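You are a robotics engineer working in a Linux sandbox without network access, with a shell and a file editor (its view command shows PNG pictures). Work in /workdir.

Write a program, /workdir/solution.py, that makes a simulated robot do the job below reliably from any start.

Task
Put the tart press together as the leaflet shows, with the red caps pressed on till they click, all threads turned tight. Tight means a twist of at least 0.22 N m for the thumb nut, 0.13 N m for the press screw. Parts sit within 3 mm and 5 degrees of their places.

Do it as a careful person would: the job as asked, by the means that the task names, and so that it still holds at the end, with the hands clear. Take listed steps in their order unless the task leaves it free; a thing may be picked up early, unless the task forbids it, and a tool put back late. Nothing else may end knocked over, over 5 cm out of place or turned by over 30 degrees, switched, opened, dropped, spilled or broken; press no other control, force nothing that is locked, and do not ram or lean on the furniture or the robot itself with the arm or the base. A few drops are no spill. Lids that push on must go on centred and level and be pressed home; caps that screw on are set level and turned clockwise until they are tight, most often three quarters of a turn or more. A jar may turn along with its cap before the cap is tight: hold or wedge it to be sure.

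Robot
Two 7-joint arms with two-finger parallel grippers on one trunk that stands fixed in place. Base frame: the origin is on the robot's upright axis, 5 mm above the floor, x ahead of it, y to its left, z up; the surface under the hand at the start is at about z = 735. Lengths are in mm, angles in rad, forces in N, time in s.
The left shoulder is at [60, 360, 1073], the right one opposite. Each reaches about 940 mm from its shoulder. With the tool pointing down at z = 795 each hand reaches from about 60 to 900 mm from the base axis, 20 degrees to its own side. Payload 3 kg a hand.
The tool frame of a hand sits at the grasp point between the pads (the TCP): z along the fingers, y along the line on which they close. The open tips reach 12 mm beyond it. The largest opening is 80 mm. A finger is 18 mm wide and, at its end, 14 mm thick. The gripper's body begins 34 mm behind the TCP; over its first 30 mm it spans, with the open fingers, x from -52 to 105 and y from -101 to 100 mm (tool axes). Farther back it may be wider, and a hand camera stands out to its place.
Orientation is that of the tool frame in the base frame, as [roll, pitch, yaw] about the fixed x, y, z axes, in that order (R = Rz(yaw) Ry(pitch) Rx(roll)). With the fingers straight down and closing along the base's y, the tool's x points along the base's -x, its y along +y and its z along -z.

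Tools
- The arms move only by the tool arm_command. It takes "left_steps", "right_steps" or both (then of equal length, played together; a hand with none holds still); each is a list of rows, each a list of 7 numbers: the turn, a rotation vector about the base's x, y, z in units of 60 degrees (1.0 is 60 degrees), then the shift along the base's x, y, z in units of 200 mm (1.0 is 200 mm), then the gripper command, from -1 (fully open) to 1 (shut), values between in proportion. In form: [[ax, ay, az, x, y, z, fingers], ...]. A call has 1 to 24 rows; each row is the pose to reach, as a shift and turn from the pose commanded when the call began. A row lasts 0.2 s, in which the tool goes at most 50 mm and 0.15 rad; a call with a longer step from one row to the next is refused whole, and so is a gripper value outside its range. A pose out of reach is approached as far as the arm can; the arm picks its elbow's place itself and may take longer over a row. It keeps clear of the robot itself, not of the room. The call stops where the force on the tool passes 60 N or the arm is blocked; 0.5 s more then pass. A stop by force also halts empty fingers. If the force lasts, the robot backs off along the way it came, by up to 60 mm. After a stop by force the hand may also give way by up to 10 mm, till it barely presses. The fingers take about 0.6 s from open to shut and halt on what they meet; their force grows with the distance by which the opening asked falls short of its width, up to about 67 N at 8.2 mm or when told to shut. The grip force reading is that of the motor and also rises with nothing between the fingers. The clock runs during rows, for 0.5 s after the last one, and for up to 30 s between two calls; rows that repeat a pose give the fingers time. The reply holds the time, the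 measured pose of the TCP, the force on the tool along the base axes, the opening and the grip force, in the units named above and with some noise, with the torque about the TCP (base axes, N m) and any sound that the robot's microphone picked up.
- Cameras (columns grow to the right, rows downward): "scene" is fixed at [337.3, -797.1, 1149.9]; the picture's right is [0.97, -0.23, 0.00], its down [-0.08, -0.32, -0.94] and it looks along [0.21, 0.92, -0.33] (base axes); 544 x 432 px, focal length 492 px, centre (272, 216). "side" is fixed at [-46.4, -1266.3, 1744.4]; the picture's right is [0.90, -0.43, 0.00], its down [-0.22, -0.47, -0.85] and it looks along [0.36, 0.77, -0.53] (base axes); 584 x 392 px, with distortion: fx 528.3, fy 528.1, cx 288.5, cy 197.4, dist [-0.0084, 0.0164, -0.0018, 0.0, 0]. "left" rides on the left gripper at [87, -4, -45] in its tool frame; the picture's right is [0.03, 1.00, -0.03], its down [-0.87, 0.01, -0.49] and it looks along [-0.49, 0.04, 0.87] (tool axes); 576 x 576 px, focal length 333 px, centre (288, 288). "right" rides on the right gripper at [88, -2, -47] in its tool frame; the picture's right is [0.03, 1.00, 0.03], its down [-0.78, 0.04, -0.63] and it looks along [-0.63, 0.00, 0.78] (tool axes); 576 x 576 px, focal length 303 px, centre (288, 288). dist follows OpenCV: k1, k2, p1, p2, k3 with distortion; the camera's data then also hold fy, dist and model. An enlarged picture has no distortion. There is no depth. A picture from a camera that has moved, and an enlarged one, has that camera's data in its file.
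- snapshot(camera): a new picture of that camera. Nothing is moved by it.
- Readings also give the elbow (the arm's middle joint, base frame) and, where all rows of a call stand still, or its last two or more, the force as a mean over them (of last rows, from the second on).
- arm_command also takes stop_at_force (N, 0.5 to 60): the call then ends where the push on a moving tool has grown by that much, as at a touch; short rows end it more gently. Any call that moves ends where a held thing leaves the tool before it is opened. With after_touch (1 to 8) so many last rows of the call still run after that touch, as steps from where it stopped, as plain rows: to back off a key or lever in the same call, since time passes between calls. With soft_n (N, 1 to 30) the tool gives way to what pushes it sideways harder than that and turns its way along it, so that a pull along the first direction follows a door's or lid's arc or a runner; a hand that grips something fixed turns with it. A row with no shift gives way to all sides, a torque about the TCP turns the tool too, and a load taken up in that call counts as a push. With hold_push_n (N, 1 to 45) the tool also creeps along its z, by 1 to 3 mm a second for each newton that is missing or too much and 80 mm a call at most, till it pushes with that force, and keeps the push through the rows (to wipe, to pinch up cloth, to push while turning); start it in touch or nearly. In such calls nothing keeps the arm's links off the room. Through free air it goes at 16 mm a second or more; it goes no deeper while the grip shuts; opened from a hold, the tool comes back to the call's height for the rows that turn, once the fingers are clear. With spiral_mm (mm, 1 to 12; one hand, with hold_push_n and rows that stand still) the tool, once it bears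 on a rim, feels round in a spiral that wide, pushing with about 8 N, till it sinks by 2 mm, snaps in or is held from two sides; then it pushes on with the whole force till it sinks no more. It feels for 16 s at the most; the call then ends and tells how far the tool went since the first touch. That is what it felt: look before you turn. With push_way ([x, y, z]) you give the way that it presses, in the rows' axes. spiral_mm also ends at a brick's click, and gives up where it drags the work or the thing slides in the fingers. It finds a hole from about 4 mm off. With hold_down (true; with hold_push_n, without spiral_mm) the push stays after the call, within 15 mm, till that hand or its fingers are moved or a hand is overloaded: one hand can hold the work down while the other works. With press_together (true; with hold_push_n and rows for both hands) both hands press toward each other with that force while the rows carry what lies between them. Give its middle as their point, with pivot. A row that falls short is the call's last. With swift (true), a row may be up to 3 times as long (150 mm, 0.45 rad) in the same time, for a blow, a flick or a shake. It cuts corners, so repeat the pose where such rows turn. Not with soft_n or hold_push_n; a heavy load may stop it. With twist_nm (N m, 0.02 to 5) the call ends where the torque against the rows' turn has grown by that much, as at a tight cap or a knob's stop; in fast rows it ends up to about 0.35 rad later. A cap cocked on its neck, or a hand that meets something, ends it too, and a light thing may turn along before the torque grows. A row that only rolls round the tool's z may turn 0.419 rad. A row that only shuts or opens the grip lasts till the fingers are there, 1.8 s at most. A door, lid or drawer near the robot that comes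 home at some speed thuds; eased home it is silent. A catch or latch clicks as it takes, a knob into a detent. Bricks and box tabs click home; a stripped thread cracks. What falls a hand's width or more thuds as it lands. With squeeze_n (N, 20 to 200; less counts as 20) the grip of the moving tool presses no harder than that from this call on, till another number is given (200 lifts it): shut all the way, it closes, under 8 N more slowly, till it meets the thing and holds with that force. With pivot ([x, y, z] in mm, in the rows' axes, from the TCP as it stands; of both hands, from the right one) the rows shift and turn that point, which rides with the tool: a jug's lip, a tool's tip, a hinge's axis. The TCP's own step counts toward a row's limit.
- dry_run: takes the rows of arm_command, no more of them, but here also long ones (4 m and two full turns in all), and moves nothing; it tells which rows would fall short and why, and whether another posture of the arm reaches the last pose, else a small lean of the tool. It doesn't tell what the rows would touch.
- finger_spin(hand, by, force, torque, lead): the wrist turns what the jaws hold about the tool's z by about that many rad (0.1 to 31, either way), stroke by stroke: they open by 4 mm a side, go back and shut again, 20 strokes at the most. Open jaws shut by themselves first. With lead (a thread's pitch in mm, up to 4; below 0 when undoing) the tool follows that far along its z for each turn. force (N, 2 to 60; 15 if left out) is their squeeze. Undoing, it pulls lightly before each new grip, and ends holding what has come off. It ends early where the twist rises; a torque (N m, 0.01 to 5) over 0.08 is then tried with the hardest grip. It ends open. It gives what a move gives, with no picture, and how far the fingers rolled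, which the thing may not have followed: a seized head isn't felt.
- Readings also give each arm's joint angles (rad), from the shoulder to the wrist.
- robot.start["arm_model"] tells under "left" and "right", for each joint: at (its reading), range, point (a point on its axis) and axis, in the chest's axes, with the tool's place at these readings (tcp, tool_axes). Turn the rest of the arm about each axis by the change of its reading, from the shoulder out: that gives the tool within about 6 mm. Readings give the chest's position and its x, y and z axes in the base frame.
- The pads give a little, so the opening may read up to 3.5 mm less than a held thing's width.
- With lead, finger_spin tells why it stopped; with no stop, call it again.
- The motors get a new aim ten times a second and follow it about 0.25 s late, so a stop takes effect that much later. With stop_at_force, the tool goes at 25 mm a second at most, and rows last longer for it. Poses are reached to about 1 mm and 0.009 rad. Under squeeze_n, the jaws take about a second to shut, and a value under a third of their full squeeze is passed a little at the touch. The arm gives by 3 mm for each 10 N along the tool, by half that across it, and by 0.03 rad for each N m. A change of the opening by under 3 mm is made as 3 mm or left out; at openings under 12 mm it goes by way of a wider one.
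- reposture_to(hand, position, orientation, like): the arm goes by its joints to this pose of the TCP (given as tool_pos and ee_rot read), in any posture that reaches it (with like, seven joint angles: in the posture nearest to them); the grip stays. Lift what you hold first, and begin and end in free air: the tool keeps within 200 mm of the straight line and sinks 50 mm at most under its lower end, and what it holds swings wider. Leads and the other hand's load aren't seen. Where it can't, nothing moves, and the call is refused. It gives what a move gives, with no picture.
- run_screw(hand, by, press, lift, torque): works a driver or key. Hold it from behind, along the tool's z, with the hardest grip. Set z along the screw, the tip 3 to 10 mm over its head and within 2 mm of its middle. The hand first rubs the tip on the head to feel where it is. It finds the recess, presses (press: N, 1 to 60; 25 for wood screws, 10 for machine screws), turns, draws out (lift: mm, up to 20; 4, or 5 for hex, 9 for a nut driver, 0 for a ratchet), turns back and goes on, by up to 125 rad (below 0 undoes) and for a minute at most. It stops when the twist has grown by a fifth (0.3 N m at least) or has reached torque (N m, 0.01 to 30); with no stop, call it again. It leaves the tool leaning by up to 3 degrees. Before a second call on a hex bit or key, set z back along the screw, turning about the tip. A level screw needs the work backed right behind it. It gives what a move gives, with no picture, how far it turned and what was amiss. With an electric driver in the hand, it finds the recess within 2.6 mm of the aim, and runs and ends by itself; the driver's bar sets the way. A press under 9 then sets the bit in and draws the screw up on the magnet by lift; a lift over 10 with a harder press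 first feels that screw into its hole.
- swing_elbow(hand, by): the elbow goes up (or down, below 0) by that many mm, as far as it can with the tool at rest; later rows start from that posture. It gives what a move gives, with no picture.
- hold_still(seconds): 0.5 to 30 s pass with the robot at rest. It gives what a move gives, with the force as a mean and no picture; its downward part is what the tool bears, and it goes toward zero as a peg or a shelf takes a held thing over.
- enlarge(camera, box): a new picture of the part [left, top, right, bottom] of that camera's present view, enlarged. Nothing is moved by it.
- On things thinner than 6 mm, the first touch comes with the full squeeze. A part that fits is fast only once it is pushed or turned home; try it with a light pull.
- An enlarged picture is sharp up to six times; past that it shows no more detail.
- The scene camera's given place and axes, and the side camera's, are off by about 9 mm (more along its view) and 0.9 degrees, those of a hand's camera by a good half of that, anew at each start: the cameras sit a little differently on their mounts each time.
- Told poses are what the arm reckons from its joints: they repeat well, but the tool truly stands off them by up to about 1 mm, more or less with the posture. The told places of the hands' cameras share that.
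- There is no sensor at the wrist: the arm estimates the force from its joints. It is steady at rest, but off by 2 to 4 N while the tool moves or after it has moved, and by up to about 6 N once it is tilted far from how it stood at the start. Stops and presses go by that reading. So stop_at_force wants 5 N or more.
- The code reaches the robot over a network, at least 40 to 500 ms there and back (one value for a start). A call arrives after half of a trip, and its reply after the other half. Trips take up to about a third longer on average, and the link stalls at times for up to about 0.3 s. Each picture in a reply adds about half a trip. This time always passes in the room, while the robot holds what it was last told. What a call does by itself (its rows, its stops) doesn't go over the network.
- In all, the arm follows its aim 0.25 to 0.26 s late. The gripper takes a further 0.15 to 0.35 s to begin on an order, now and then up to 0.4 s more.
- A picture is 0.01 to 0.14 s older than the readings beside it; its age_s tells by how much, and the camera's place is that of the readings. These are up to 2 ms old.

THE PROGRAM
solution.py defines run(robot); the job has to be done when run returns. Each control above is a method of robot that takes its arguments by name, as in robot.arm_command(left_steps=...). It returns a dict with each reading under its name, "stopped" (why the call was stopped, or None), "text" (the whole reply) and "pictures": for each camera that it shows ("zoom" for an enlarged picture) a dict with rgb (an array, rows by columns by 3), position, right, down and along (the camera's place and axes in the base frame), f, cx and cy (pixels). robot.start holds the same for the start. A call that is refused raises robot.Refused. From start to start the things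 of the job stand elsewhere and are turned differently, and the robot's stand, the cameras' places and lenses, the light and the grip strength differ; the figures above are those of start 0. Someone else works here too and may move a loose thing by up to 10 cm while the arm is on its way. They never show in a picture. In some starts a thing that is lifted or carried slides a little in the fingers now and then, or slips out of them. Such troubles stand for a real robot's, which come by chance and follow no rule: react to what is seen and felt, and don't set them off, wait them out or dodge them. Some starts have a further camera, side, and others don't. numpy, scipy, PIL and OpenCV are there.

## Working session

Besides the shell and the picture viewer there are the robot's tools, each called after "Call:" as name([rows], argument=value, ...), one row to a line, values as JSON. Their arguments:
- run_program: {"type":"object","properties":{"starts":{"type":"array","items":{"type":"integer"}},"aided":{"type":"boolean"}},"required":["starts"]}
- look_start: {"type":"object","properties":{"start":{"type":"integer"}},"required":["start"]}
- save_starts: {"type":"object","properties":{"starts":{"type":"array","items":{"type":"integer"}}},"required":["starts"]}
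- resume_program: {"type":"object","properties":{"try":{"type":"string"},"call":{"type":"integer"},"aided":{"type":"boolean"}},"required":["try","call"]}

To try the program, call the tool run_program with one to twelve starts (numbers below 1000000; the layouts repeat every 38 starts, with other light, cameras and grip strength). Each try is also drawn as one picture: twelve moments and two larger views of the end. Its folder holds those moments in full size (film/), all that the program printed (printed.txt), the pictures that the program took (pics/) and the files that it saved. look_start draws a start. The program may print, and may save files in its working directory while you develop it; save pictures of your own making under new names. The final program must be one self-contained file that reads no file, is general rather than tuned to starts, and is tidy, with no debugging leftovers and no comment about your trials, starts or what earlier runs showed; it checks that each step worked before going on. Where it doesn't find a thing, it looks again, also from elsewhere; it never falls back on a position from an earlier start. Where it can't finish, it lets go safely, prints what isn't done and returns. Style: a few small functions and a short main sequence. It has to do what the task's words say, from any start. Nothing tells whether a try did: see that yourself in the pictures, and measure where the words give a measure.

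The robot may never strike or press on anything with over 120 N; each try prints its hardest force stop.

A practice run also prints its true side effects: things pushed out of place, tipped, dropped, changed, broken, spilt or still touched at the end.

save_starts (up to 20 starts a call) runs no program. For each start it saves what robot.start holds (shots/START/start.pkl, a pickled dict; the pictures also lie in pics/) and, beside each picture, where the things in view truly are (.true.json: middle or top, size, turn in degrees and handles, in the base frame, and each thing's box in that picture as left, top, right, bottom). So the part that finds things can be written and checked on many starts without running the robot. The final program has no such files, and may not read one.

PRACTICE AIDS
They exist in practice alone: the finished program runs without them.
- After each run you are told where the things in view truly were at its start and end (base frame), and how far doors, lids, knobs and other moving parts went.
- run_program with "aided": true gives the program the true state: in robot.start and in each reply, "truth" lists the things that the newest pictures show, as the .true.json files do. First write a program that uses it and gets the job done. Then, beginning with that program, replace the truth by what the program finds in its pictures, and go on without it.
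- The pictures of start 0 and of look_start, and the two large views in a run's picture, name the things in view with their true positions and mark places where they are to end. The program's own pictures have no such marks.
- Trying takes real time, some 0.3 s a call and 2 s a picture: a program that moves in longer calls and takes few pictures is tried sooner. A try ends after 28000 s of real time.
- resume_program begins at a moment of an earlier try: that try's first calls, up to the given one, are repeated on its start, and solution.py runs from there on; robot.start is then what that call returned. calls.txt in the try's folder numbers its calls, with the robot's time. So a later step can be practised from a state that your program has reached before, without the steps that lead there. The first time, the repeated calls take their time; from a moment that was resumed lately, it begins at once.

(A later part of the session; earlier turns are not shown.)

```bash
cd /workdir; ls dev dev/src; ls runs | tail -5; cat dev/build.sh
```

```text
dev:
ba.py
base0.npy
build.sh
cal.pkl
d1.py
d2.py
d3.py
d4.py
d5.py
d6.py
dims.py
e1.py
exp.py
lib0.py
mont.py
mount0.npy
n.sh
off.py
resume.txt
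scene0.pkl
scene1.pkl
scene10.pkl
scene11.pkl
scene12.pkl
scene13.pkl
scene14.pkl
scene15.pkl
scene16.pkl
scene17.pkl
scene18.pkl
scene19.pkl
scene2.pkl
scene20.pkl
scene21.pkl
scene22.pkl
scene23.pkl
scene24.pkl
scene25.pkl
scene26.pkl
scene27.pkl
scene3.pkl
scene4.pkl
scene5.pkl
scene6.pkl
scene7.pkl
scene8.pkl
scene9.pkl
src
t1.py
t2.py
t3.py
t3m.py
t4.py
tplan.py

dev/src:
a_geom.py
b_parts.py
c_vision.py
d_search.py
f_find.py
g_arm.py
h_calib.py
i_scene.py
j_plan.py
k_work.py
z_dev.py
019_start0
020_start0
021_start0
022_start0
023_start0
#!/bin/bash
# dev build (hooks) by default; "final" strips the dev lines
cd /workdir
if [ "$1" = final ]; then cat dev/src/[a-y]*.py | grep -v '# dev$' > solution.py; else cat dev/src/*.py > solution.py; fi
python3 -c "import ast;ast.parse(open('/workdir/solution.py').read())" && wc -l solution.py
```

```bash
cd /workdir/dev/src; cat a_geom.py b_parts.py c_vision.py
```

```text
"""Put the tart press together.

The hand cameras are calibrated on the finger pads and the press base, and every part is found by
fitting its edge model. Each part is looked at again before it is gripped, measured in the
fingers, set in by touch and checked in its seat. Lengths are in mm, poses are 4 x 4 matrices.
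"""
from collections import Counter
from copy import deepcopy
from dataclasses import dataclass
from itertools import product

import cv2
import numpy as np
from numpy.linalg import inv, norm
from scipy import ndimage
from scipy.spatial import ConvexHull, cKDTree
from scipy.spatial.distance import cdist
from scipy.spatial.transform import Rotation


class Trouble(Exception):
    """A step did not work."""


# ---------------------------------------------------------------- geometry

def frame(at=(0, 0, 0), turn=(0, 0, 0)):
    pose = np.eye(4)
    pose[:3, 3] = at
    pose[:3, :3] = cv2.Rodrigues(np.array(turn, float))[0]
    return pose


def rise(z):
    return frame((0, 0, z))


def yawed(angle):
    return frame(turn=(0, 0, angle))


def pitched(angle):
    return frame(turn=(0, angle, 0))


def apply(pose, points):
    return points @ pose[:3, :3].T + pose[:3, 3]


def turn_of(pose):
    return Rotation.from_matrix(pose[:3, :3]).as_rotvec()


def unit(vectors):
    return vectors / np.maximum(norm(vectors, axis=-1, keepdims=True), 1e-9)


def spread(low, high, step):
    return np.linspace(low, high, int(np.ceil(norm(np.subtract(high, low)) / step)) + 1)


def grid(*axes):
    return np.stack(np.meshgrid(*axes, indexing="ij"), -1)


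def level_shifts(reach, step):
    return grid(spread(-reach, reach, step), spread(-reach, reach, step), [0]).reshape(-1, 3)


def circle(x, radius, z, count):
    """Points on a level circle, and their tangents."""
    angle = np.arange(count) * 2 * np.pi / count
    cos, sin = np.cos(angle), np.sin(angle)
    return np.c_[x + radius * cos, radius * sin, z + 0 * cos], np.c_[-sin, cos, 0 * cos]


def line(start, end, step=2):
    """Points on a straight edge, and their tangents."""
    points = spread(start, end, step)[1:-1]
    return points, np.tile(unit(np.subtract(end, start)), (len(points), 1))


class Shape:
    """Turned bodies and boxes, less turned holes. A turned form is (x, [(radius, z), ...])."""
    rolls = (0,)        # turns about its own axis that are worth telling apart

    def __init__(self, turned=(), holes=(), boxes=(), scale=1.0):
        self.turned = [(x * scale, np.array(form) * scale) for x, form in turned]
        self.holes = [(x * scale, np.array(form) * scale) for x, form in holes]
        self.boxes = [np.array(box) * scale for box in boxes]
        self.creases = [circle(x, radius, z, int(20 + 2 * radius))
                        for x, form in self.turned + self.holes for radius, z in form]
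        for box in self.boxes:
            corners = grid(*box.T).reshape(-1, 3)
            self.creases += [line(a, b, norm(b - a) ** 0.5 / 5) for a, b in product(corners, repeat=2)
                             if (a != b).sum() == 1 and (a <= b).all()]
        skin = [circle(x, radius, z, int(6 + 2 * radius))[0] for x, form in self.turned
                for a, b in zip(form, [*form[1:], (0, form[-1, 1])]) for radius, z in spread(a, b, 5)]
        skin += [grid(*(spread(a, b, 6) for a, b in box.T)).reshape(-1, 3) for box in self.boxes]
        self.cloud = np.vstack(skin)
        self.height = self.cloud[:, 2].max()
        self.radius = self.cloud[:, 1].max()

    def scaled(self, scale):
        return type(self)(self.turned, self.holes, self.boxes, scale)

    def contains(self, points):
        def depth(x, form):
            radius = np.interp(points[..., 2], form[:, 1], form[:, 0], -1, -1)
            return radius - np.hypot(points[..., 0] - x, points[..., 1])

        inside = np.zeros(points.shape[:-1], bool)
        for body in self.turned:
            inside |= depth(*body) > 0.1
        for low, high in self.boxes:
            inside |= ((points > low) & (points < high)).all(-1)
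        for hole in self.holes:
            inside &= depth(*hole) < -0.1
        return inside

    def hides(self, points, eye):
        """Which of the points this shape hides from the eye."""
        steps = np.geomspace(0.4, 150, 40)[:, None]
        return self.contains(points[:, None] + unit(eye - points)[:, None] * steps).any(1)

    def lines(self, eye):
        """Points and tangents of the creases and outlines."""
        found = list(self.creases)
        for x, form in self.turned:
            away, bearing = np.hypot(eye[0] - x, eye[1]), np.arctan2(eye[1], eye[0] - x)
            for (r0, z0), (r1, z1) in zip(form, form[1:]):
                graze = r0 + (eye[2] - z0) * (r1 - r0) / max(z1 - z0, 1e-6)
                if z1 - z0 > 4 and abs(graze) < away:
                    for angle in bearing + np.arccos(graze / away) * np.array([-1, 1]):
                        cos, sin = np.cos(angle), np.sin(angle)
                        found.append(line((x + r0 * cos, r0 * sin, z0), (x + r1 * cos, r1 * sin, z1)))
        return [np.vstack(column) for column in zip(*found)]


class Screw(Shape):
    """A turned shape with a knob of six lobes."""
    rolls = np.arange(4) * np.pi / 12

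    @staticmethod
    def lobed(points, power=1):
        wide = np.hypot(points[..., 0], points[..., 1]) > 12
        swell = (1 + 0.085 * wide * np.cos(6 * np.arctan2(points[..., 1], points[..., 0]))) ** power
        return points * np.stack([swell, swell, swell ** 0], -1)

    def contains(self, points):
        return super().contains(self.lobed(points, -1))

    def lines(self, eye):
        points, tangents = super().lines(eye)
        return self.lobed(points), unit(self.lobed(points + 0.01 * tangents) - self.lobed(points))


def pair(x, form):
    return [(-x, form), (x, form)]


def hand_boxes(opening):
    """The room that the hand takes up, in its tool frame: six finger pieces, then the body."""
    half = opening / 2
    finger = [((-9, half, -6), (9, half + 15, 12)), ((-10, half + 6, -15), (10, half + 21, -5)),
              ((-11, half + 10, -35), (11, half + 27, -14))]
    other = [((a[0], -b[1], a[2]), (b[0], -a[1], b[2])) for a, b in finger]
    body = [((-23, -104, -50), (23, 104, -34)), ((-32, -105, -125), (32, 105, -50)),
            ((-53, -19, -85), (-20, 19, -45)), ((76, -24, -90), (120, 24, -44)),
            ((30, -12, -105), (80, 12, -68)), ((-70, -70, -260), (70, 70, -112))]
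    return np.array(finger + other + body, float)


HAND_CORNERS = np.vstack([grid(*box.T).reshape(-1, 3) for box in hand_boxes(0)[6:]])

# ---------------------------------------------------------------- the parts, at scale 1

POST_X, RING_X, POST_TOP, PLATE = 105, 48, 122, 20
SLAB = ((-125, -17, 0), (125, 17, 12))
SHAPES = {
    "base": Shape(pair(RING_X, [(34, 0), (34, 7)])
                  + pair(POST_X, [(5.9, 0), (5.9, 101.6), (4, 101.6), (4, 120.3), (3, POST_TOP)]),
                  pair(RING_X, [(28.8, 0), (28.8, 3.8), (30, 7)]), [((-144.3, -49.5, -PLATE), (144.3, 49.5, 0))]),
    "die": Shape([(0, [(27.9, 0), (27.9, 19)])], [(0, [(17.3, 6.2), (22.7, 19)])]),
    "tin": Shape([(0, [(17.1, 0), (23.8, 18)])], [(0, [(16.7, 2.8), (23, 18)])]),
    "plunger": Shape([(0, [(15.2, 0), (22.1, 17), (11, 17), (11, 36), (4.95, 36), (4.95, 55.7), (3, 59)])]),
    "sleeve": Shape([(0, [(12.95, 0), (12.95, 44.6)])], [(0, [(6.5, 0), (6.5, 44.6)])]),
    "ram bar": Shape([], pair(POST_X, [(9.8, 0), (9.8, 11), (10.8, 12)])
                     + pair(RING_X, [(5.5, 0), (5.5, 11), (6.5, 12)])
                     + [(0, [(7.4, 0), (7.4, 11), (8.4, 12)])], [SLAB]),
    "bush": Shape([(0, [(8.9, 0), (8.9, 11.2), (13.4, 11.2), (13.4, 20.8)])], [(0, [(6.5, 0), (6.5, 20.8)])]),
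    "cap": Shape([(0, [(10.95, 0), (10.95, 15), (8, 18)])]),
    "pad": Shape([(0, [(7, 0), (7, 8), (11.95, 8), (11.95, 17), (11, 18)])]),
    "bridge": Shape([(0, [(13.9, 12), (13.9, 15.5)])],
                    pair(POST_X, [(4.5, 0), (4.5, 11), (5.5, 12)]) + [(0, [(7, 0), (7, 14.5), (8.3, 15.5)])], [SLAB]),
    "nut": Shape([(0, [(8.2, 0), (8.2, 5.5), (15.3, 5.5), (15.3, 16)])], [(0, [(4.4, 0), (4.4, 16)])]),
    "screw": Screw([(0, [(4, 0), (5.9, 2.5), (5.9, 60), (22.9, 60), (22.9, 72.2)])]),
}


@dataclass
class Kind:
    colour: str
    rim: float          # height of its clearest level edge
    host: str           # what it sits on or in
    seats: tuple        # x of its seats on the base
    level: float        # height of its seats over the plate
    entry: float        # height over the plate at which it can first touch
    tips: float         # height of the fingertips on the part
    width: float        # its width there
    squeeze: float = 40
    lean: float = 0     # of the hand on it


RINGS, POSTS = (-RING_X, RING_X), (-POST_X, POST_X)
KINDS = {               # in the leaflet's order
    "die": Kind("grey", 19, "base", RINGS, 0, 7, 9, 56),
    "tin": Kind("dark", 18, "die", RINGS, 6, 12, 13.5, 48, 20),
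    "plunger": Kind("grey", 17, "die", RINGS, 9, 15, 22, 22),
    "sleeve": Kind("black", 44.6, "base", POSTS, 0, POST_TOP, 32, 26),
    "ram bar": Kind("grey", 12, "base", (0,), 45, POST_TOP, 2, 34, 200, 0.35),
    "bush": Kind("brass", 20.8, "base", POSTS, 46, POST_TOP, 11, 27),
    "cap": Kind("red", 15, "ram bar", RINGS, 57, 68, 4, 22, 200),
    "pad": Kind("blue", 17, "ram bar", (0,), 49, 57, 9.5, 24),
    "bridge": Kind("green", 12, "base", (0,), 101, POST_TOP, 2, 34, 200),
    "nut": Kind("dark", 16, "base", POSTS, 113, POST_TOP, 4, 31),
    "screw": Kind("black", 72.2, "bridge", (0,), 67, 117, 61, 46, 200, -0.55),
}


@dataclass(eq=False)
class Thing:
    name: str
    shape: Shape
    pose: np.ndarray
    score: float = 0.0

    @property
    def at(self):
        return self.pose[:3, 3]

    @property
    def cloud(self):
        return apply(self.pose, self.shape.cloud)

    @property
    def middle(self):
        return self.cloud.mean(0)

    def put(self, pose):
        return Thing(self.name, self.shape, pose)


# ---------------------------------------------------------------- fitting edge models to pictures

def sample(image, pixels):
    return cv2.remap(image, pixels.astype("f4"), None, cv2.INTER_LINEAR)


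class View:
    """A picture from a hand camera, with the state of that hand."""

    def __init__(self, picture, arm):
        self.arm, self.hand, self.opening = arm, arm.pose, arm.opening
        axes = np.c_[picture["right"], picture["down"], picture["along"]]
        self.told = frame(picture["position"], turn_of(axes))
        self.f, self.centre = picture["f"], np.array([picture["cx"], picture["cy"]]) - 0.5
        self.image = cv2.GaussianBlur(np.log(picture["rgb"].astype("f4") + 20), (0, 0), 0.7)
        self.striking = np.tanh(norm(self.image - np.log(cv2.medianBlur(picture["rgb"], 91) + np.float32(20)), axis=2) ** 2 * 3)
        self.open = np.pad(np.ones(np.subtract(self.image.shape[:2], 6), "u1"), 3)

    @property
    def camera(self):
        return self.told @ self.arm.mount

    def pixels(self, points):
        """Pixels of points that are given in the camera's frame."""
        return points[..., :2] / np.maximum(points[..., 2:], 1) * self.f + self.centre

    def project(self, points):
        return self.pixels(apply(inv(self.camera), points))

    def pixel_size(self, points):
        return np.median(apply(inv(self.camera), points)[:, 2]) / self.f

    def mask_hand(self):
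        for box in hand_boxes(self.opening)[:7]:
            corners = self.project(apply(self.hand, grid(*box.T).reshape(-1, 3)))
            cv2.fillConvexPoly(self.open, cv2.convexHull(corners.astype("i4")), 0)
        self.open = cv2.erode(self.open, np.ones((5, 5), "u1"))
        return self

    def clear_of(self, things):
        """A mask of the pixels that show neither the hand nor these things."""
        pixels = self.project(np.vstack([thing.cloud for thing in things]))
        clear = self.open.copy()
        clear[tuple(np.rint(pixels[self.shows(pixels), ::-1]).astype(int).T)] = 0
        return cv2.erode(clear, np.ones((5, 5), "u1"))

    def shows(self, pixels):
        return sample(self.open, pixels[None])[0] > 0

    def outline(self, shape, pose, others=()):
        """The shape's edge points that are in sight, with their pixels and normals."""
        eye = self.camera[:3, 3]
        points, tangents = shape.lines(apply(inv(pose), eye))
        pixels = self.project(apply(pose, points))
        normals = unit(self.project(apply(pose, points + 0.1 * tangents)) - pixels)[:, ::-1] * (1, -1)
        seen = self.shows(pixels)
        for other in [Thing("", shape, pose), *others]:
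            back = inv(other.pose)
            seen[seen] = ~other.shape.hides(apply(back @ pose, points[seen]), apply(back, eye))
        return points[seen], pixels[seen], normals[seen]

    def edge_offsets(self, pixels, normals, reach):
        """How far along each normal the clearest near edge lies, in pixels; nan for none."""
        steps = np.arange(-np.ceil(reach) - 1, np.ceil(reach) + 1.1, 0.5)
        colours = sample(self.image, pixels[:, None] + normals[:, None] * steps[:, None])
        slope = norm(colours[:, 2:] - colours[:, :-2], axis=2)
        steps, before, here, after = steps[2:-2], slope[:, :-2], slope[:, 1:-1], slope[:, 2:]
        peaks = (here >= before) & (here > after) & (here > 0.035)
        merit = peaks * np.sqrt(here) * np.exp(-(steps / reach) ** 2)
        offsets = steps + 0.25 * (before - after) / np.minimum(before - 2 * here + after, -1e-6)
        best = np.arange(len(pixels)), merit.argmax(1)
        return np.where(merit[best] > 0, offsets[best], np.nan)

    def agreement(self, pixels, across):
        """Near 1 where the picture changes along these steps and not at right angles to them."""
        def change(step):
            return cv2.transform((sample(self.image, pixels + step) - sample(self.image, pixels - step)) ** 2, np.ones((1, 3)))

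        wanted, unwanted = change(across), change(across[:, ::-1] * (1, -1))
        return (wanted - unwanted) / (wanted + unwanted + 0.03) * sample(self.open, pixels)


def fit(sightings, guess, reaches, doubt, others=()):
    """Tune numbers till the model's edges lie on those of the pictures.

    sightings(numbers) lists (view, shape, pose); edges are sought within each reach (mm) in turn.
    doubt is how far each number may be off; others are things that may hide edges.
    """
    def misses(numbers, matches):
        out = [(numbers - guess) / doubt]
        for (view, _, pose), (points, pixels, normals, weight) in zip(sightings(numbers), matches):
            out.append(((view.project(apply(pose, points)) - pixels) * normals).sum(1) * weight)
        return np.concatenate(out)

    numbers = guess = np.array(guess, float)
    for reach in reaches:
        matches = []
        for view, shape, pose in sightings(numbers):
            points, pixels, normals = view.outline(shape, pose, others)
            offsets, size = np.zeros(0), 1
            if len(points):
                size = view.pixel_size(apply(pose, points))
                offsets = view.edge_offsets(pixels, normals, max(reach / size, 1.5))
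            good = np.isfinite(offsets)
            matches.append((points[good], (pixels + normals * offsets[:, None])[good], normals[good], min(size, 0.4)))
        miss = misses(numbers, matches)
        slopes = np.array([misses(numbers + step, matches) - miss for step in np.eye(len(guess)) * 1e-4]).T / 1e-4
        change = np.zeros(len(guess))
        for _ in range(12):
            weight = 1 / (1 + (4 * (miss + slopes @ change) / reach) ** 2)
            weight[:len(guess)] = 1
            change = -np.linalg.solve(slopes.T * weight @ slopes, slopes.T * weight @ miss)
        numbers = numbers + change
    return numbers


def best_shift(thing, views, shifts, blur=1.0, others=(), fill=0):
    """The thing, moved by that one of the shifts which lays it on the most edges, and scored.

    fill is the weight for covering pixels that are unlike their surroundings.
    """
    merit, count = np.zeros(len(shifts)), 0
    for view in views:
        points, _, normals = view.outline(thing.shape, thing.pose, others)
        if len(points):
            points = apply(thing.pose, points)
            across = normals * max(blur / view.pixel_size(points), 1)
            merit += view.agreement(view.project(points + shifts[:, None]), across).sum(1)
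            merit += fill * len(points) * sample(view.striking, view.project(thing.cloud[::5] + shifts[:, None])).mean(1)
            count += len(points)
    return Thing(thing.name, thing.shape, frame(shifts[merit.argmax()]) @ thing.pose, merit.max() / max(count, 30))


def refine(thing, views, doubt, reaches=(3, 2, 1, 0.6), others=(), axes=np.eye(4)):
    """The thing as the views show it, scored; doubt is how far it may shift and turn in those axes."""
    middle = frame(thing.middle, turn_of(axes))

    def moved(numbers):
        return middle @ frame(numbers[:3], numbers[3:]) @ inv(middle) @ thing.pose

    numbers = fit(lambda numbers: [(view, thing.shape, moved(numbers)) for view in views],
                  np.zeros(6), reaches, np.maximum(doubt, 1e-6), others)
    return best_shift(thing.put(moved(numbers)), views, np.zeros((1, 3)), 0.7, others)
```

```bash
cd /workdir/dev/src; cat g_arm.py i_scene.py j_plan.py
```

```text
# ---------------------------------------------------------------- the arms

DOWN = pitched(np.pi)       # the tool pointing down, its camera toward -x


def downward(at, yaw=0.0):
    return frame(at, (0, 0, yaw)) @ DOWN


class Linkage:
    """An arm's kinematics, for many postures at once."""

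    def __init__(self, start, side):
        model = start["arm_model"][side]
        self.chest = frame(start["chest position"], turn_of(np.transpose(start["chest axes"])))
        self.tool = frame(model["tcp"], turn_of(np.transpose(model["tool_axes"])))
        self.at, self.range, self.point, self.axis = (np.array(model[key]) for key in ("at", "range", "point", "axis"))
        self.sign = 1 if side == "left" else -1

    def forward(self, joints):
        """The tool's poses, and a point and the axis of each joint."""
        poses, points, axes = np.tile(self.chest, (len(joints), 1, 1)), [], []
        for point, axis, angles in zip(self.point, self.axis, (joints - self.at).T):
            step = np.tile(np.eye(4), (len(joints), 1, 1))
            step[:, :3, :3] = Rotation.from_rotvec(angles[:, None] * axis).as_matrix()
            step[:, :3, 3] = point - step[:, :3, :3] @ point
            poses = poses @ step
            points.append(poses[:, :3] @ (*point, 1))
            axes.append(poses[:, :3, :3] @ axis)
        return poses @ self.tool, np.stack(points, 1), np.stack(axes, 1)

    def solve(self, poses):
        """Joints for the poses, with the elbow up and a little inward, and their strain: under 1 is workable."""
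        poses, rule = np.array(poses), np.array([0, 0.3, 1, 0, 0, 0, 0])
        joints = np.tile([0, 0.3, 0, 2, 0, 0.9, -0.8], (len(poses), 1))
        for _ in range(25):
            now, points, axes = self.forward(joints)
            miss = np.c_[(poses - now)[:, :3, 3] / 300,
                         Rotation.from_matrix((poses @ inv(now))[:, :3, :3]).as_rotvec(), -joints @ rule]
            slopes = np.dstack([np.cross(axes, now[:, None, :3, 3] - points) / 300, axes, np.tile(rule, (len(poses), 1))])
            step = np.linalg.solve(slopes @ slopes.transpose(0, 2, 1) + 1e-3 * np.eye(7), slopes @ miss[..., None])[..., 0]
            joints += np.c_[step[:, :6].clip(-0.3, 0.3), step[:, 6]]
        middle = self.range.mean(1)
        joints = (joints - middle + np.pi) % (2 * np.pi) - np.pi + middle
        spare = np.minimum(joints - self.range[:, 0], self.range[:, 1] - joints)
        spare[:, 3] = np.minimum(joints[:, 3] - 0.5, 0.1 + 5 * spare[:, 3])
        return joints, np.maximum((0.7 - spare.min(1)) / 0.6, norm(miss, axis=1) / 0.003)

    def balls(self, joints):
        """Middles of balls of 62 mm radius that make up wrist, forearm and elbow."""
        _, points, axes = self.forward(joints)
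        wrist, elbow = points[:, 5], points[:, 3]
        return np.stack([wrist + share * (elbow - wrist) + self.sign * side * axes[:, 5]
                         for share in (0, 0.2, 0.4) for side in (-70, 30)]
                        + [elbow + side * axes[:, 3] for side in (-55, 55)], 1)


class Arm:
    def __init__(self, robot, side):
        self.robot, self.side, self.links = robot, side, Linkage(robot.start, side)
        self.sign = self.links.sign
        self.rest = downward((350, 330 * self.sign, 1100))
        self.mount = np.eye(4)      # how the camera stands off its told place
        self.fingers = -1.0
        self.read(robot.start)
        self.aim = self.pose

    def read(self, reply):
        def reading(name):
            return np.array(reply[f"{self.side}_{name}"])

        self.pose = frame(reading("tool_pos"), Rotation.from_euler("xyz", reading("ee_rot")).as_rotvec())
        self.force, self.torque, self.joints = reading("contact_force"), reading("wrist_torque"), reading("joint angles")
        self.opening, self.heard = float(reading("gripper_width")), str(reply.get("heard", ""))

    def arrive(self, reply, aim):
        """Take in a move's reply. Where the move fell short, the robot goes on from the pose it reached."""
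        self.read(reply)
        miss = inv(aim) @ self.pose
        strayed = norm(miss[:3, 3]) > 3 + 0.6 * norm(self.force) or norm(turn_of(miss)) > 0.05
        if (strayed or reply['stopped']) and 'as much as was asked' not in str(reply['stopped']): note('   move', self.side, miss[:3, 3], turn_of(miss) * 1000, self.force)  # dev
        self.aim = self.pose if strayed or reply["stopped"] else aim

    def look(self):
        return View(self.robot.snapshot(camera=self.side)["pictures"][self.side], self)

    def move(self, *goals, opening=None, step=45, hold=0, **options):
        """Go straight through these poses and stay for so many rows. Returns the last reply."""
        if opening is not None:
            self.fingers = float(np.clip(1 - opening / 40, -1, 1))
        poses = [self.aim]
        for start, goal in zip([self.aim, *goals], goals):
            shift, turn = (goal - start)[:3, 3], turn_of(inv(start) @ goal)
            shares = np.linspace(0, 1, int(max(norm(shift) / step, norm(turn) / 0.13)) + 2)[1:]
            poses += [frame(shift * share) @ start @ frame(turn=turn * share) for share in shares]
        poses = poses[1:] + poses[-1:] * hold
        for first in range(0, len(poses), 22):
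            rows = [[*(turn_of(pose @ inv(self.aim)) * 3 / np.pi).tolist(),
                     *((pose - self.aim)[:3, 3] / 200).tolist(), self.fingers] for pose in poses[first:first + 22]]
            reply = self.robot.arm_command(**{f"{self.side}_steps": rows}, **options)
            self.arrive(reply, poses[first + len(rows) - 1])
            if reply["stopped"]:
                break
        return reply

    def go(self, goal, **options):
        """A straight move through free air."""
        for _ in range(2):
            if self.move(goal, **options)["stopped"]:
                break
            if norm((self.pose - goal)[:3, 3]) < 4:
                return
        raise Trouble(f"the {self.side} hand did not get where it was sent")

    def swing(self, goal):
        """A move by the joints through free air, which ends in the arm's usual posture."""
        angles = Rotation.from_matrix(goal[:3, :3]).as_euler("xyz")
        self.arrive(self.robot.reposture_to(hand=self.side, position=goal[:3, 3].tolist(), orientation=angles.tolist(),
                                            like=self.links.solve([goal])[0][0].tolist()), goal)
        if abs(self.joints - self.links.solve([goal])[0][0]).max() > .1: note('  posture', self.joints, self.links.solve([goal]))  # dev
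        if norm((self.pose - goal)[:3, 3]) > 8:
            raise Trouble(f"the {self.side} arm did not get where it was sent")

    def feel(self, goal, force=6, step=3):
        """Go slowly toward the goal till the hand meets something. Returns whether it did."""
        start = self.aim
        touched = bool(self.move(goal, step=step, stop_at_force=force)["stopped"])
        if touched:
            way = unit((goal - start)[:3, 3])
            self.aim = frame(way * (way @ (self.pose - goal)[:3, 3])) @ goal
        return touched

    def grip(self, squeeze):
        self.move(opening=0, hold=7, squeeze_n=squeeze)

    def open(self, opening):
        self.move(opening=opening, hold=3)


# ---------------------------------------------------------------- what is where

class Scene:
    """The table, the press so far, the loose parts and what else stands about."""

    def __init__(self, arms):
        self.arms, self.loose, self.placed, self.clutter = arms, [], [], np.zeros((0, 3))
        views, bases = [], []
        for arm in arms:
            arm.swing(arm.rest)
        for arm in arms:
            views += survey(arm)
            bases.append(calibrate(arm, views[-len(SURVEY):]))
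            arm.swing(arm.rest)
        *at, yaw, self.scale = np.mean(bases, 0)
        self.shapes = {name: shape.scaled(self.scale) for name, shape in SHAPES.items()}
        self.base = Thing("base", self.shapes["base"], frame(at, (0, 0, yaw)))
        self.table = at[2] - PLATE * self.scale
        edges = EdgeMap(views, self.table, *WORK_AREA)
        self.wall, self.leaflet = find_wall(views, self.table), find_leaflet(edges, self.scale)
        self.read_table(edges)

    def look_again(self, shift):
        """Find all loose things anew, from places shifted by so much."""
        views = []
        for arm in self.arms:
            views += [view.mask_hand() for view in survey(arm, shift)]
            arm.swing(arm.rest)
        self.read_table(EdgeMap(views, self.table, *WORK_AREA))

    def read_table(self, edges):
        """Find the parts that stand upright, the wooden block, the parts that lie, and the rest."""
        names, taken = [name for name in KINDS for _ in self.free_seats(name)], self.taken([], 3)
        self.loose = pick_out([part for name in set(names) - {"screw"} for part in find_standing(
            edges, name, self.shapes[name], KINDS[name].rim * self.scale, KINDS[name].colour, 8)
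            if part.score > 0.6 and taken(part.cloud).mean() < 0.4], names)
        block = find_block(edges, self.scale, self.taken(self.loose, 12))
        names = list((Counter(names) - Counter(part.name for part in self.loose)).elements())
        known, taken = self.press + self.loose + block, self.taken(self.loose + block, 5)
        self.loose += pick_out([part for name in set(names) if not self.shapes[name].boxes
                                for part in find_lying(edges, name, self.shapes[name], KINDS[name].colour, known, taken)
                                if part.score > 1.2 and taken(part.cloud).mean() < 0.4], names)
        self.clutter = np.vstack([np.zeros((0, 3)), *(thing.cloud for thing in block),
                                  *find_dishes(edges, self.taken(self.loose + block, 12))])
        note('loose', len(self.loose), [(t.name[:3], int(t.at[0]), int(t.at[1]), t.score) for t in (block + self.loose[::-1])])  # dev

    def taken(self, things, margin):
        """A test for places that lie on these things or the base, or under the leaflet, or in the wall."""
        def test(points):
            card = apply(inv(self.leaflet.pose), points)
            return ((tree.query(points[..., :2], distance_upper_bound=margin)[0] < margin)
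                    | (card[..., 0] > -margin) & (abs(card[..., 1]) < self.leaflet.shape.radius + margin)
                    | (apply(inv(self.wall), points)[..., 1] > -25 - margin))

        tree = cKDTree(np.vstack([thing.cloud for thing in [self.base, *things]])[:, :2])
        return test

    @property
    def press(self):
        return [self.base] + [part.put(self.base.pose @ part.pose) for part in self.placed]

    def obstacles(self, but=None):
        things = [self.leaflet, *self.press, *self.loose]
        return np.vstack([self.clutter, *(thing.cloud for thing in things if thing is not but)])

    def width(self, name):
        return KINDS[name].width * self.scale

    def seat(self, name, x):
        return self.base.pose @ frame(np.array([x, 0, KINDS[name].level]) * self.scale)

    def free_seats(self, name):
        return [x for x in KINDS[name].seats
                if not any(part.name == name and abs(part.at[0] - x) < 20 for part in self.placed)]

    def sight_base(self, view, others=()):
        """Take the base's place from this view, as the arm reckons it in its present posture."""
        seen = refine(self.base, [view], (1, 1, 1, 0, 0, 0.005), (2, 1.2, 0.7), [*self.press[1:], *others])
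        note('  base', seen.at - self.base.at, turn_of(seen.pose @ inv(self.base.pose))[2] * 1000, seen.score)  # dev
        if seen.score > 0.3:
            self.base = seen


# ---------------------------------------------------------------- planning

LEANS = (0, 0.2, -0.2, 0.35, -0.35, 0.6, -0.6, 0.8, -0.8, 1.05, -1.05, -1.3, -1.6, -1.9)
SLACK = 9       # by so much the jaws are wider than a part as they come and go


@dataclass
class Job:
    """An arm takes hold of a part with its hand at one pose, and lets go with it at another."""
    action: str
    cost: float
    arm: Arm
    part: Thing
    width: float
    take: np.ndarray
    leave: np.ndarray = None


def cheapest(jobs):
    return min((job for job in jobs if job.cost < np.inf), key=lambda job: job.cost, default=None)


def room(scene, pose, balls, opening, points):
    """How far a hand and its arm stay from the points, and, but for the fingers, from table and wall."""
    boxes, near = hand_boxes(opening), apply(inv(pose), points)
    near = near[(abs(near - (25, 0, -120)) < (125, 135, 165)).all(1)][:, None]
    gaps = np.maximum(boxes[:, 0] - near, near - boxes[:, 1])
    gaps = norm(np.maximum(gaps, 0), axis=2) + np.minimum(gaps.max(2), 0)
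    corners, high = apply(pose, HAND_CORNERS), points[points[:, 2] > balls[:, 2].min() - 90]
    return min(gaps.min(initial=30), cdist(balls, high).min(initial=92) - 62,
               corners[:, 2].min() - scene.table, -apply(inv(scene.wall), corners)[:, 1].max(),
               balls[:, 2].min() - scene.table - 70, -apply(inv(scene.wall), balls)[:, 1].max() - 70)


def costs(scene, arm, poses, width, points):
    """How awkward it is to come down to each of the hand poses; infinite where it cannot be done."""
    poses, found = np.array(poses), np.full(len(poses), np.inf)
    points = points[cKDTree(poses[:, :2, 3]).query(points[:, :2])[0] < 400]
    joints, strains = arm.links.solve(poses)
    other, = (other for other in scene.arms if other is not arm)
    strains = np.max([strains, arm.links.solve(rise(120) @ poses)[1], 1.45 + poses[:, 2, 2],
                      (400 - norm((poses - other.rest)[:, :2, 3], axis=1)) / 150], 0)
    for n, (pose, balls, strain) in enumerate(zip(poses, arm.links.balls(joints), strains)):
        if strain < 1 and (gap := room(scene, pose, balls, width + SLACK, points)) > 1.5:
            found[n] = strain ** 2 + 12 / min(gap, 15) + 0.05 * pose[0, 0] + 3 * (1 + pose[2, 2])
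    return found


def grip_on(scene, name, lean, offset=0):
    """The hand's pose in the frame of a part that it grips; a lean above zero raises the camera."""
    height = max(KINDS[name].tips * scene.scale + 5, 5 * np.cos(lean) + 9 * abs(np.sin(lean)) + 1)
    return frame((offset, 0, height), (0, lean, 0)) @ rise(7) @ DOWN


def tips_on(place, lean):
    """The hand's pose with its fingertips resting on the place."""
    return place @ pitched(lean) @ frame((-8 * np.sign(lean), 0, 12)) @ DOWN


def turns(part, count):
    """The turns about its axis that leave a part the same, and its y axis level."""
    up = part.pose[2, :3]
    if part.shape.boxes or abs(up[2]) > 0.97:
        return [yawed(angle) for angle in np.linspace(0, 2 * np.pi, 2 if part.shape.boxes else count, False)]
    return [yawed(np.arctan2(up[1], up[0]) + half) for half in (0, np.pi)]


def usual_takes(scene, part, count=72):
    return [part.pose @ turn @ grip_on(scene, part.name, KINDS[part.name].lean) for turn in turns(part, count)]


def any_takes(scene, part):
    """All hand poses at which the part can be gripped, in lists by its width there."""
    offsets = range(-60, 61, 15) if part.shape.boxes else (0,)
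    yield scene.width(part.name), [part.pose @ turn @ grip_on(scene, part.name, lean, offset)
                                   for turn, lean, offset in product(turns(part, 36), LEANS, offsets)]
    if part.name == "screw":        # by the faces of its knob
        low, high = part.shape.turned[0][1][-2:, 1]
        rim = frame((14 * scene.scale, 0, (low + high) / 2), (0, np.pi / 2, 0))
        yield high - low, [part.pose @ turns(part, 1)[0] @ rim @ yawed(side) @ pitched(lean) @ rise(7) @ DOWN
                           for side, lean in product((-np.pi / 2, np.pi / 2), LEANS[:7])]


def drop(scene, name):
    """How far a part slides down its post by itself, since the post's top would meet the palm."""
    kind = KINDS[name]
    return max((POST_TOP - kind.level - kind.tips) * scene.scale - 42, 0) * (kind.seats == POSTS)


def mounting_jobs(scene, part):
    """The ways to bring the part straight to a free seat."""
    name, width, points = part.name, scene.width(part.name), scene.obstacles(part)
    seats = [rise(drop(scene, name)) @ scene.seat(name, x) for x in scene.free_seats(name)]
    takes, leaves = usual_takes(scene, part), [pose for seat in seats for pose in usual_takes(scene, part.put(seat))]
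    high = points[points[:, 2] > seats[0][2, 3] + KINDS[name].tips * scene.scale + 1]
    for arm in scene.arms:
        first, second = costs(scene, arm, takes, width, points), costs(scene, arm, leaves, width, high)
        yield Job("mount", first.min() + second.min() + norm(arm.pose[:3, 3] - part.at) / 1000,
                  arm, part, width, takes[first.argmin()], leaves[second.argmin()])


def gaps_at(scene, part, places):
    """How far the part would stay from all else at each of the places, as seen from above."""
    tree = cKDTree(scene.obstacles(part)[:, :2])
    return np.array([tree.query(apply(place, part.shape.cloud[::3])[:, :2])[0].min() for place in places])


def handiness(scene, part, places):
    """What it would cost each arm to take the part in the usual way from each of the places."""
    takes = [take for place in places for take in usual_takes(scene, part.put(place), 4)]
    return np.array([costs(scene, arm, takes, scene.width(part.name), scene.obstacles(part)).reshape(len(places), -1).min(1)
                     for arm in scene.arms])


def moving_jobs(scene, part):
    """The ways to carry the part to a roomy place on the table. All but the screw are to stand upright there."""
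    rest = next(resting_poses(part.shape)) if part.name == "screw" else np.eye(4)
    places = np.array([frame((x, y, scene.table), (0, 0, turn)) @ rest for x, y, turn in
                       product(range(380, 741, 40), range(-400, 401, 40), np.arange(8) * np.pi / 4)])
    gaps, points = gaps_at(scene, part, places), scene.obstacles(part)
    remote = norm(places[:, :2, 3] - (480, 0), axis=1) / 200 + 100 / gaps.clip(1, 80)
    chosen = [n for n in remote.argsort()[:200] if gaps[n] > 20]
    places, later = places[chosen], remote[chosen] + handiness(scene, part, places[chosen]).clip(0, 8).sum(0)
    for arm, (width, takes) in product(scene.arms, any_takes(scene, part)):
        first = costs(scene, arm, takes, width, points) + norm(np.array(takes)[:, :2, 3] - part.middle[:2], axis=1) / 30
        for n in first.argsort()[:min(3, np.isfinite(first).sum())]:
            leaves = places @ inv(part.pose) @ takes[n]
            second = costs(scene, arm, leaves, width, points) + later
            yield Job("move", first[n] + second.min(), arm, part, width, takes[n], leaves[second.argmin()])


def sliding_jobs(scene, bar, width=40):
    """The ways to slide a bar to a handier place under the two fingertips."""
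    skew = np.arctan(np.tan(turn_of(scene.base.pose @ inv(bar.pose))[2])).clip(-0.4, 0.4)
    paths = np.array([[frame(bar.at + shift * share, (0, 0, turn * share)) @ frame(-bar.at) for share in np.linspace(0, 1, 9)]
                      for shift in level_shifts(90, 15) for turn in (0, skew)])
    gaps = gaps_at(scene, bar, paths.reshape(-1, 4, 4) @ bar.pose).reshape(len(paths), -1)
    free = gaps.min(1) >= min(gaps[0, 0] - 0.5, 6)
    paths, ends, points = paths[free], paths[free, -1] @ bar.pose, scene.obstacles(bar)
    later = (handiness(scene, bar, ends).min(0).clip(0, 12) + 30 / gaps[free, -1].clip(5, 25)
             + norm((ends - bar.pose)[:, :3, 3], axis=1) / 100)
    now = later[norm(ends - bar.pose, axis=(1, 2)).argmin()]
    for arm, side, lean in product(scene.arms, (-np.pi / 2, np.pi / 2), LEANS[:7]):
        take = tips_on(bar.pose @ frame((0, 0, SLAB[1][2] * scene.scale), (0, 0, side)), lean)
        for n in later.argsort()[:min(2, (later < now - 1).sum())]:
            yield Job("slide", costs(scene, arm, paths[n, ::2] @ take, width, points).max() + later[n],
                      arm, bar, width, take, paths[n, -1] @ take)


def next_job(scene, name):
    """Mount a part of that name if one is at hand; else bring it to hand; else clear what hems it in."""
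    parts = [part for part in scene.loose if part.name == name]
    if not parts:
        raise Trouble(f"no {name} is to be seen")
    if job := cheapest(job for part in parts for job in mounting_jobs(scene, part)):
        return job
    for part in sorted(scene.loose, key=lambda part: cdist(part.cloud, parts[0].cloud).min())[:4]:
        if job := cheapest([*moving_jobs(scene, part), *(sliding_jobs(scene, part) if part.shape.boxes else ())]):
            return job
    raise Trouble(f"the {name} is out of the hands' reach")


def travel(scene, arm, goal, load=None, **options):
    """Go up, across and down to the goal, as low as leaves room. load is a part in the hand's frame."""
    for other in scene.arms:
        if other is not arm and goal is not arm.rest and norm(other.pose - other.rest) > 10:
            travel(scene, other, other.rest)
    points, start = scene.obstacles(), arm.aim
    tree = cKDTree(points)
    for height in scene.table + np.arange(80, 360, 30):
        up, over = (rise(max(height - pose[2, 3], 0)) @ pose for pose in (start, goal))
        joints = np.linspace(*arm.links.solve([up, over])[0], 30)
        if all(room(scene, pose, balls, 80, points) > 20
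               and (not load or tree.query(apply(pose, load.cloud[::3]))[0].min() > 20)
               for pose, balls in zip(arm.links.forward(joints)[0], arm.links.balls(joints))):
            break
    note('  travel', height - scene.table)  # dev
    arm.go(up)
    arm.swing(over)
    arm.go(goal, **options)
```

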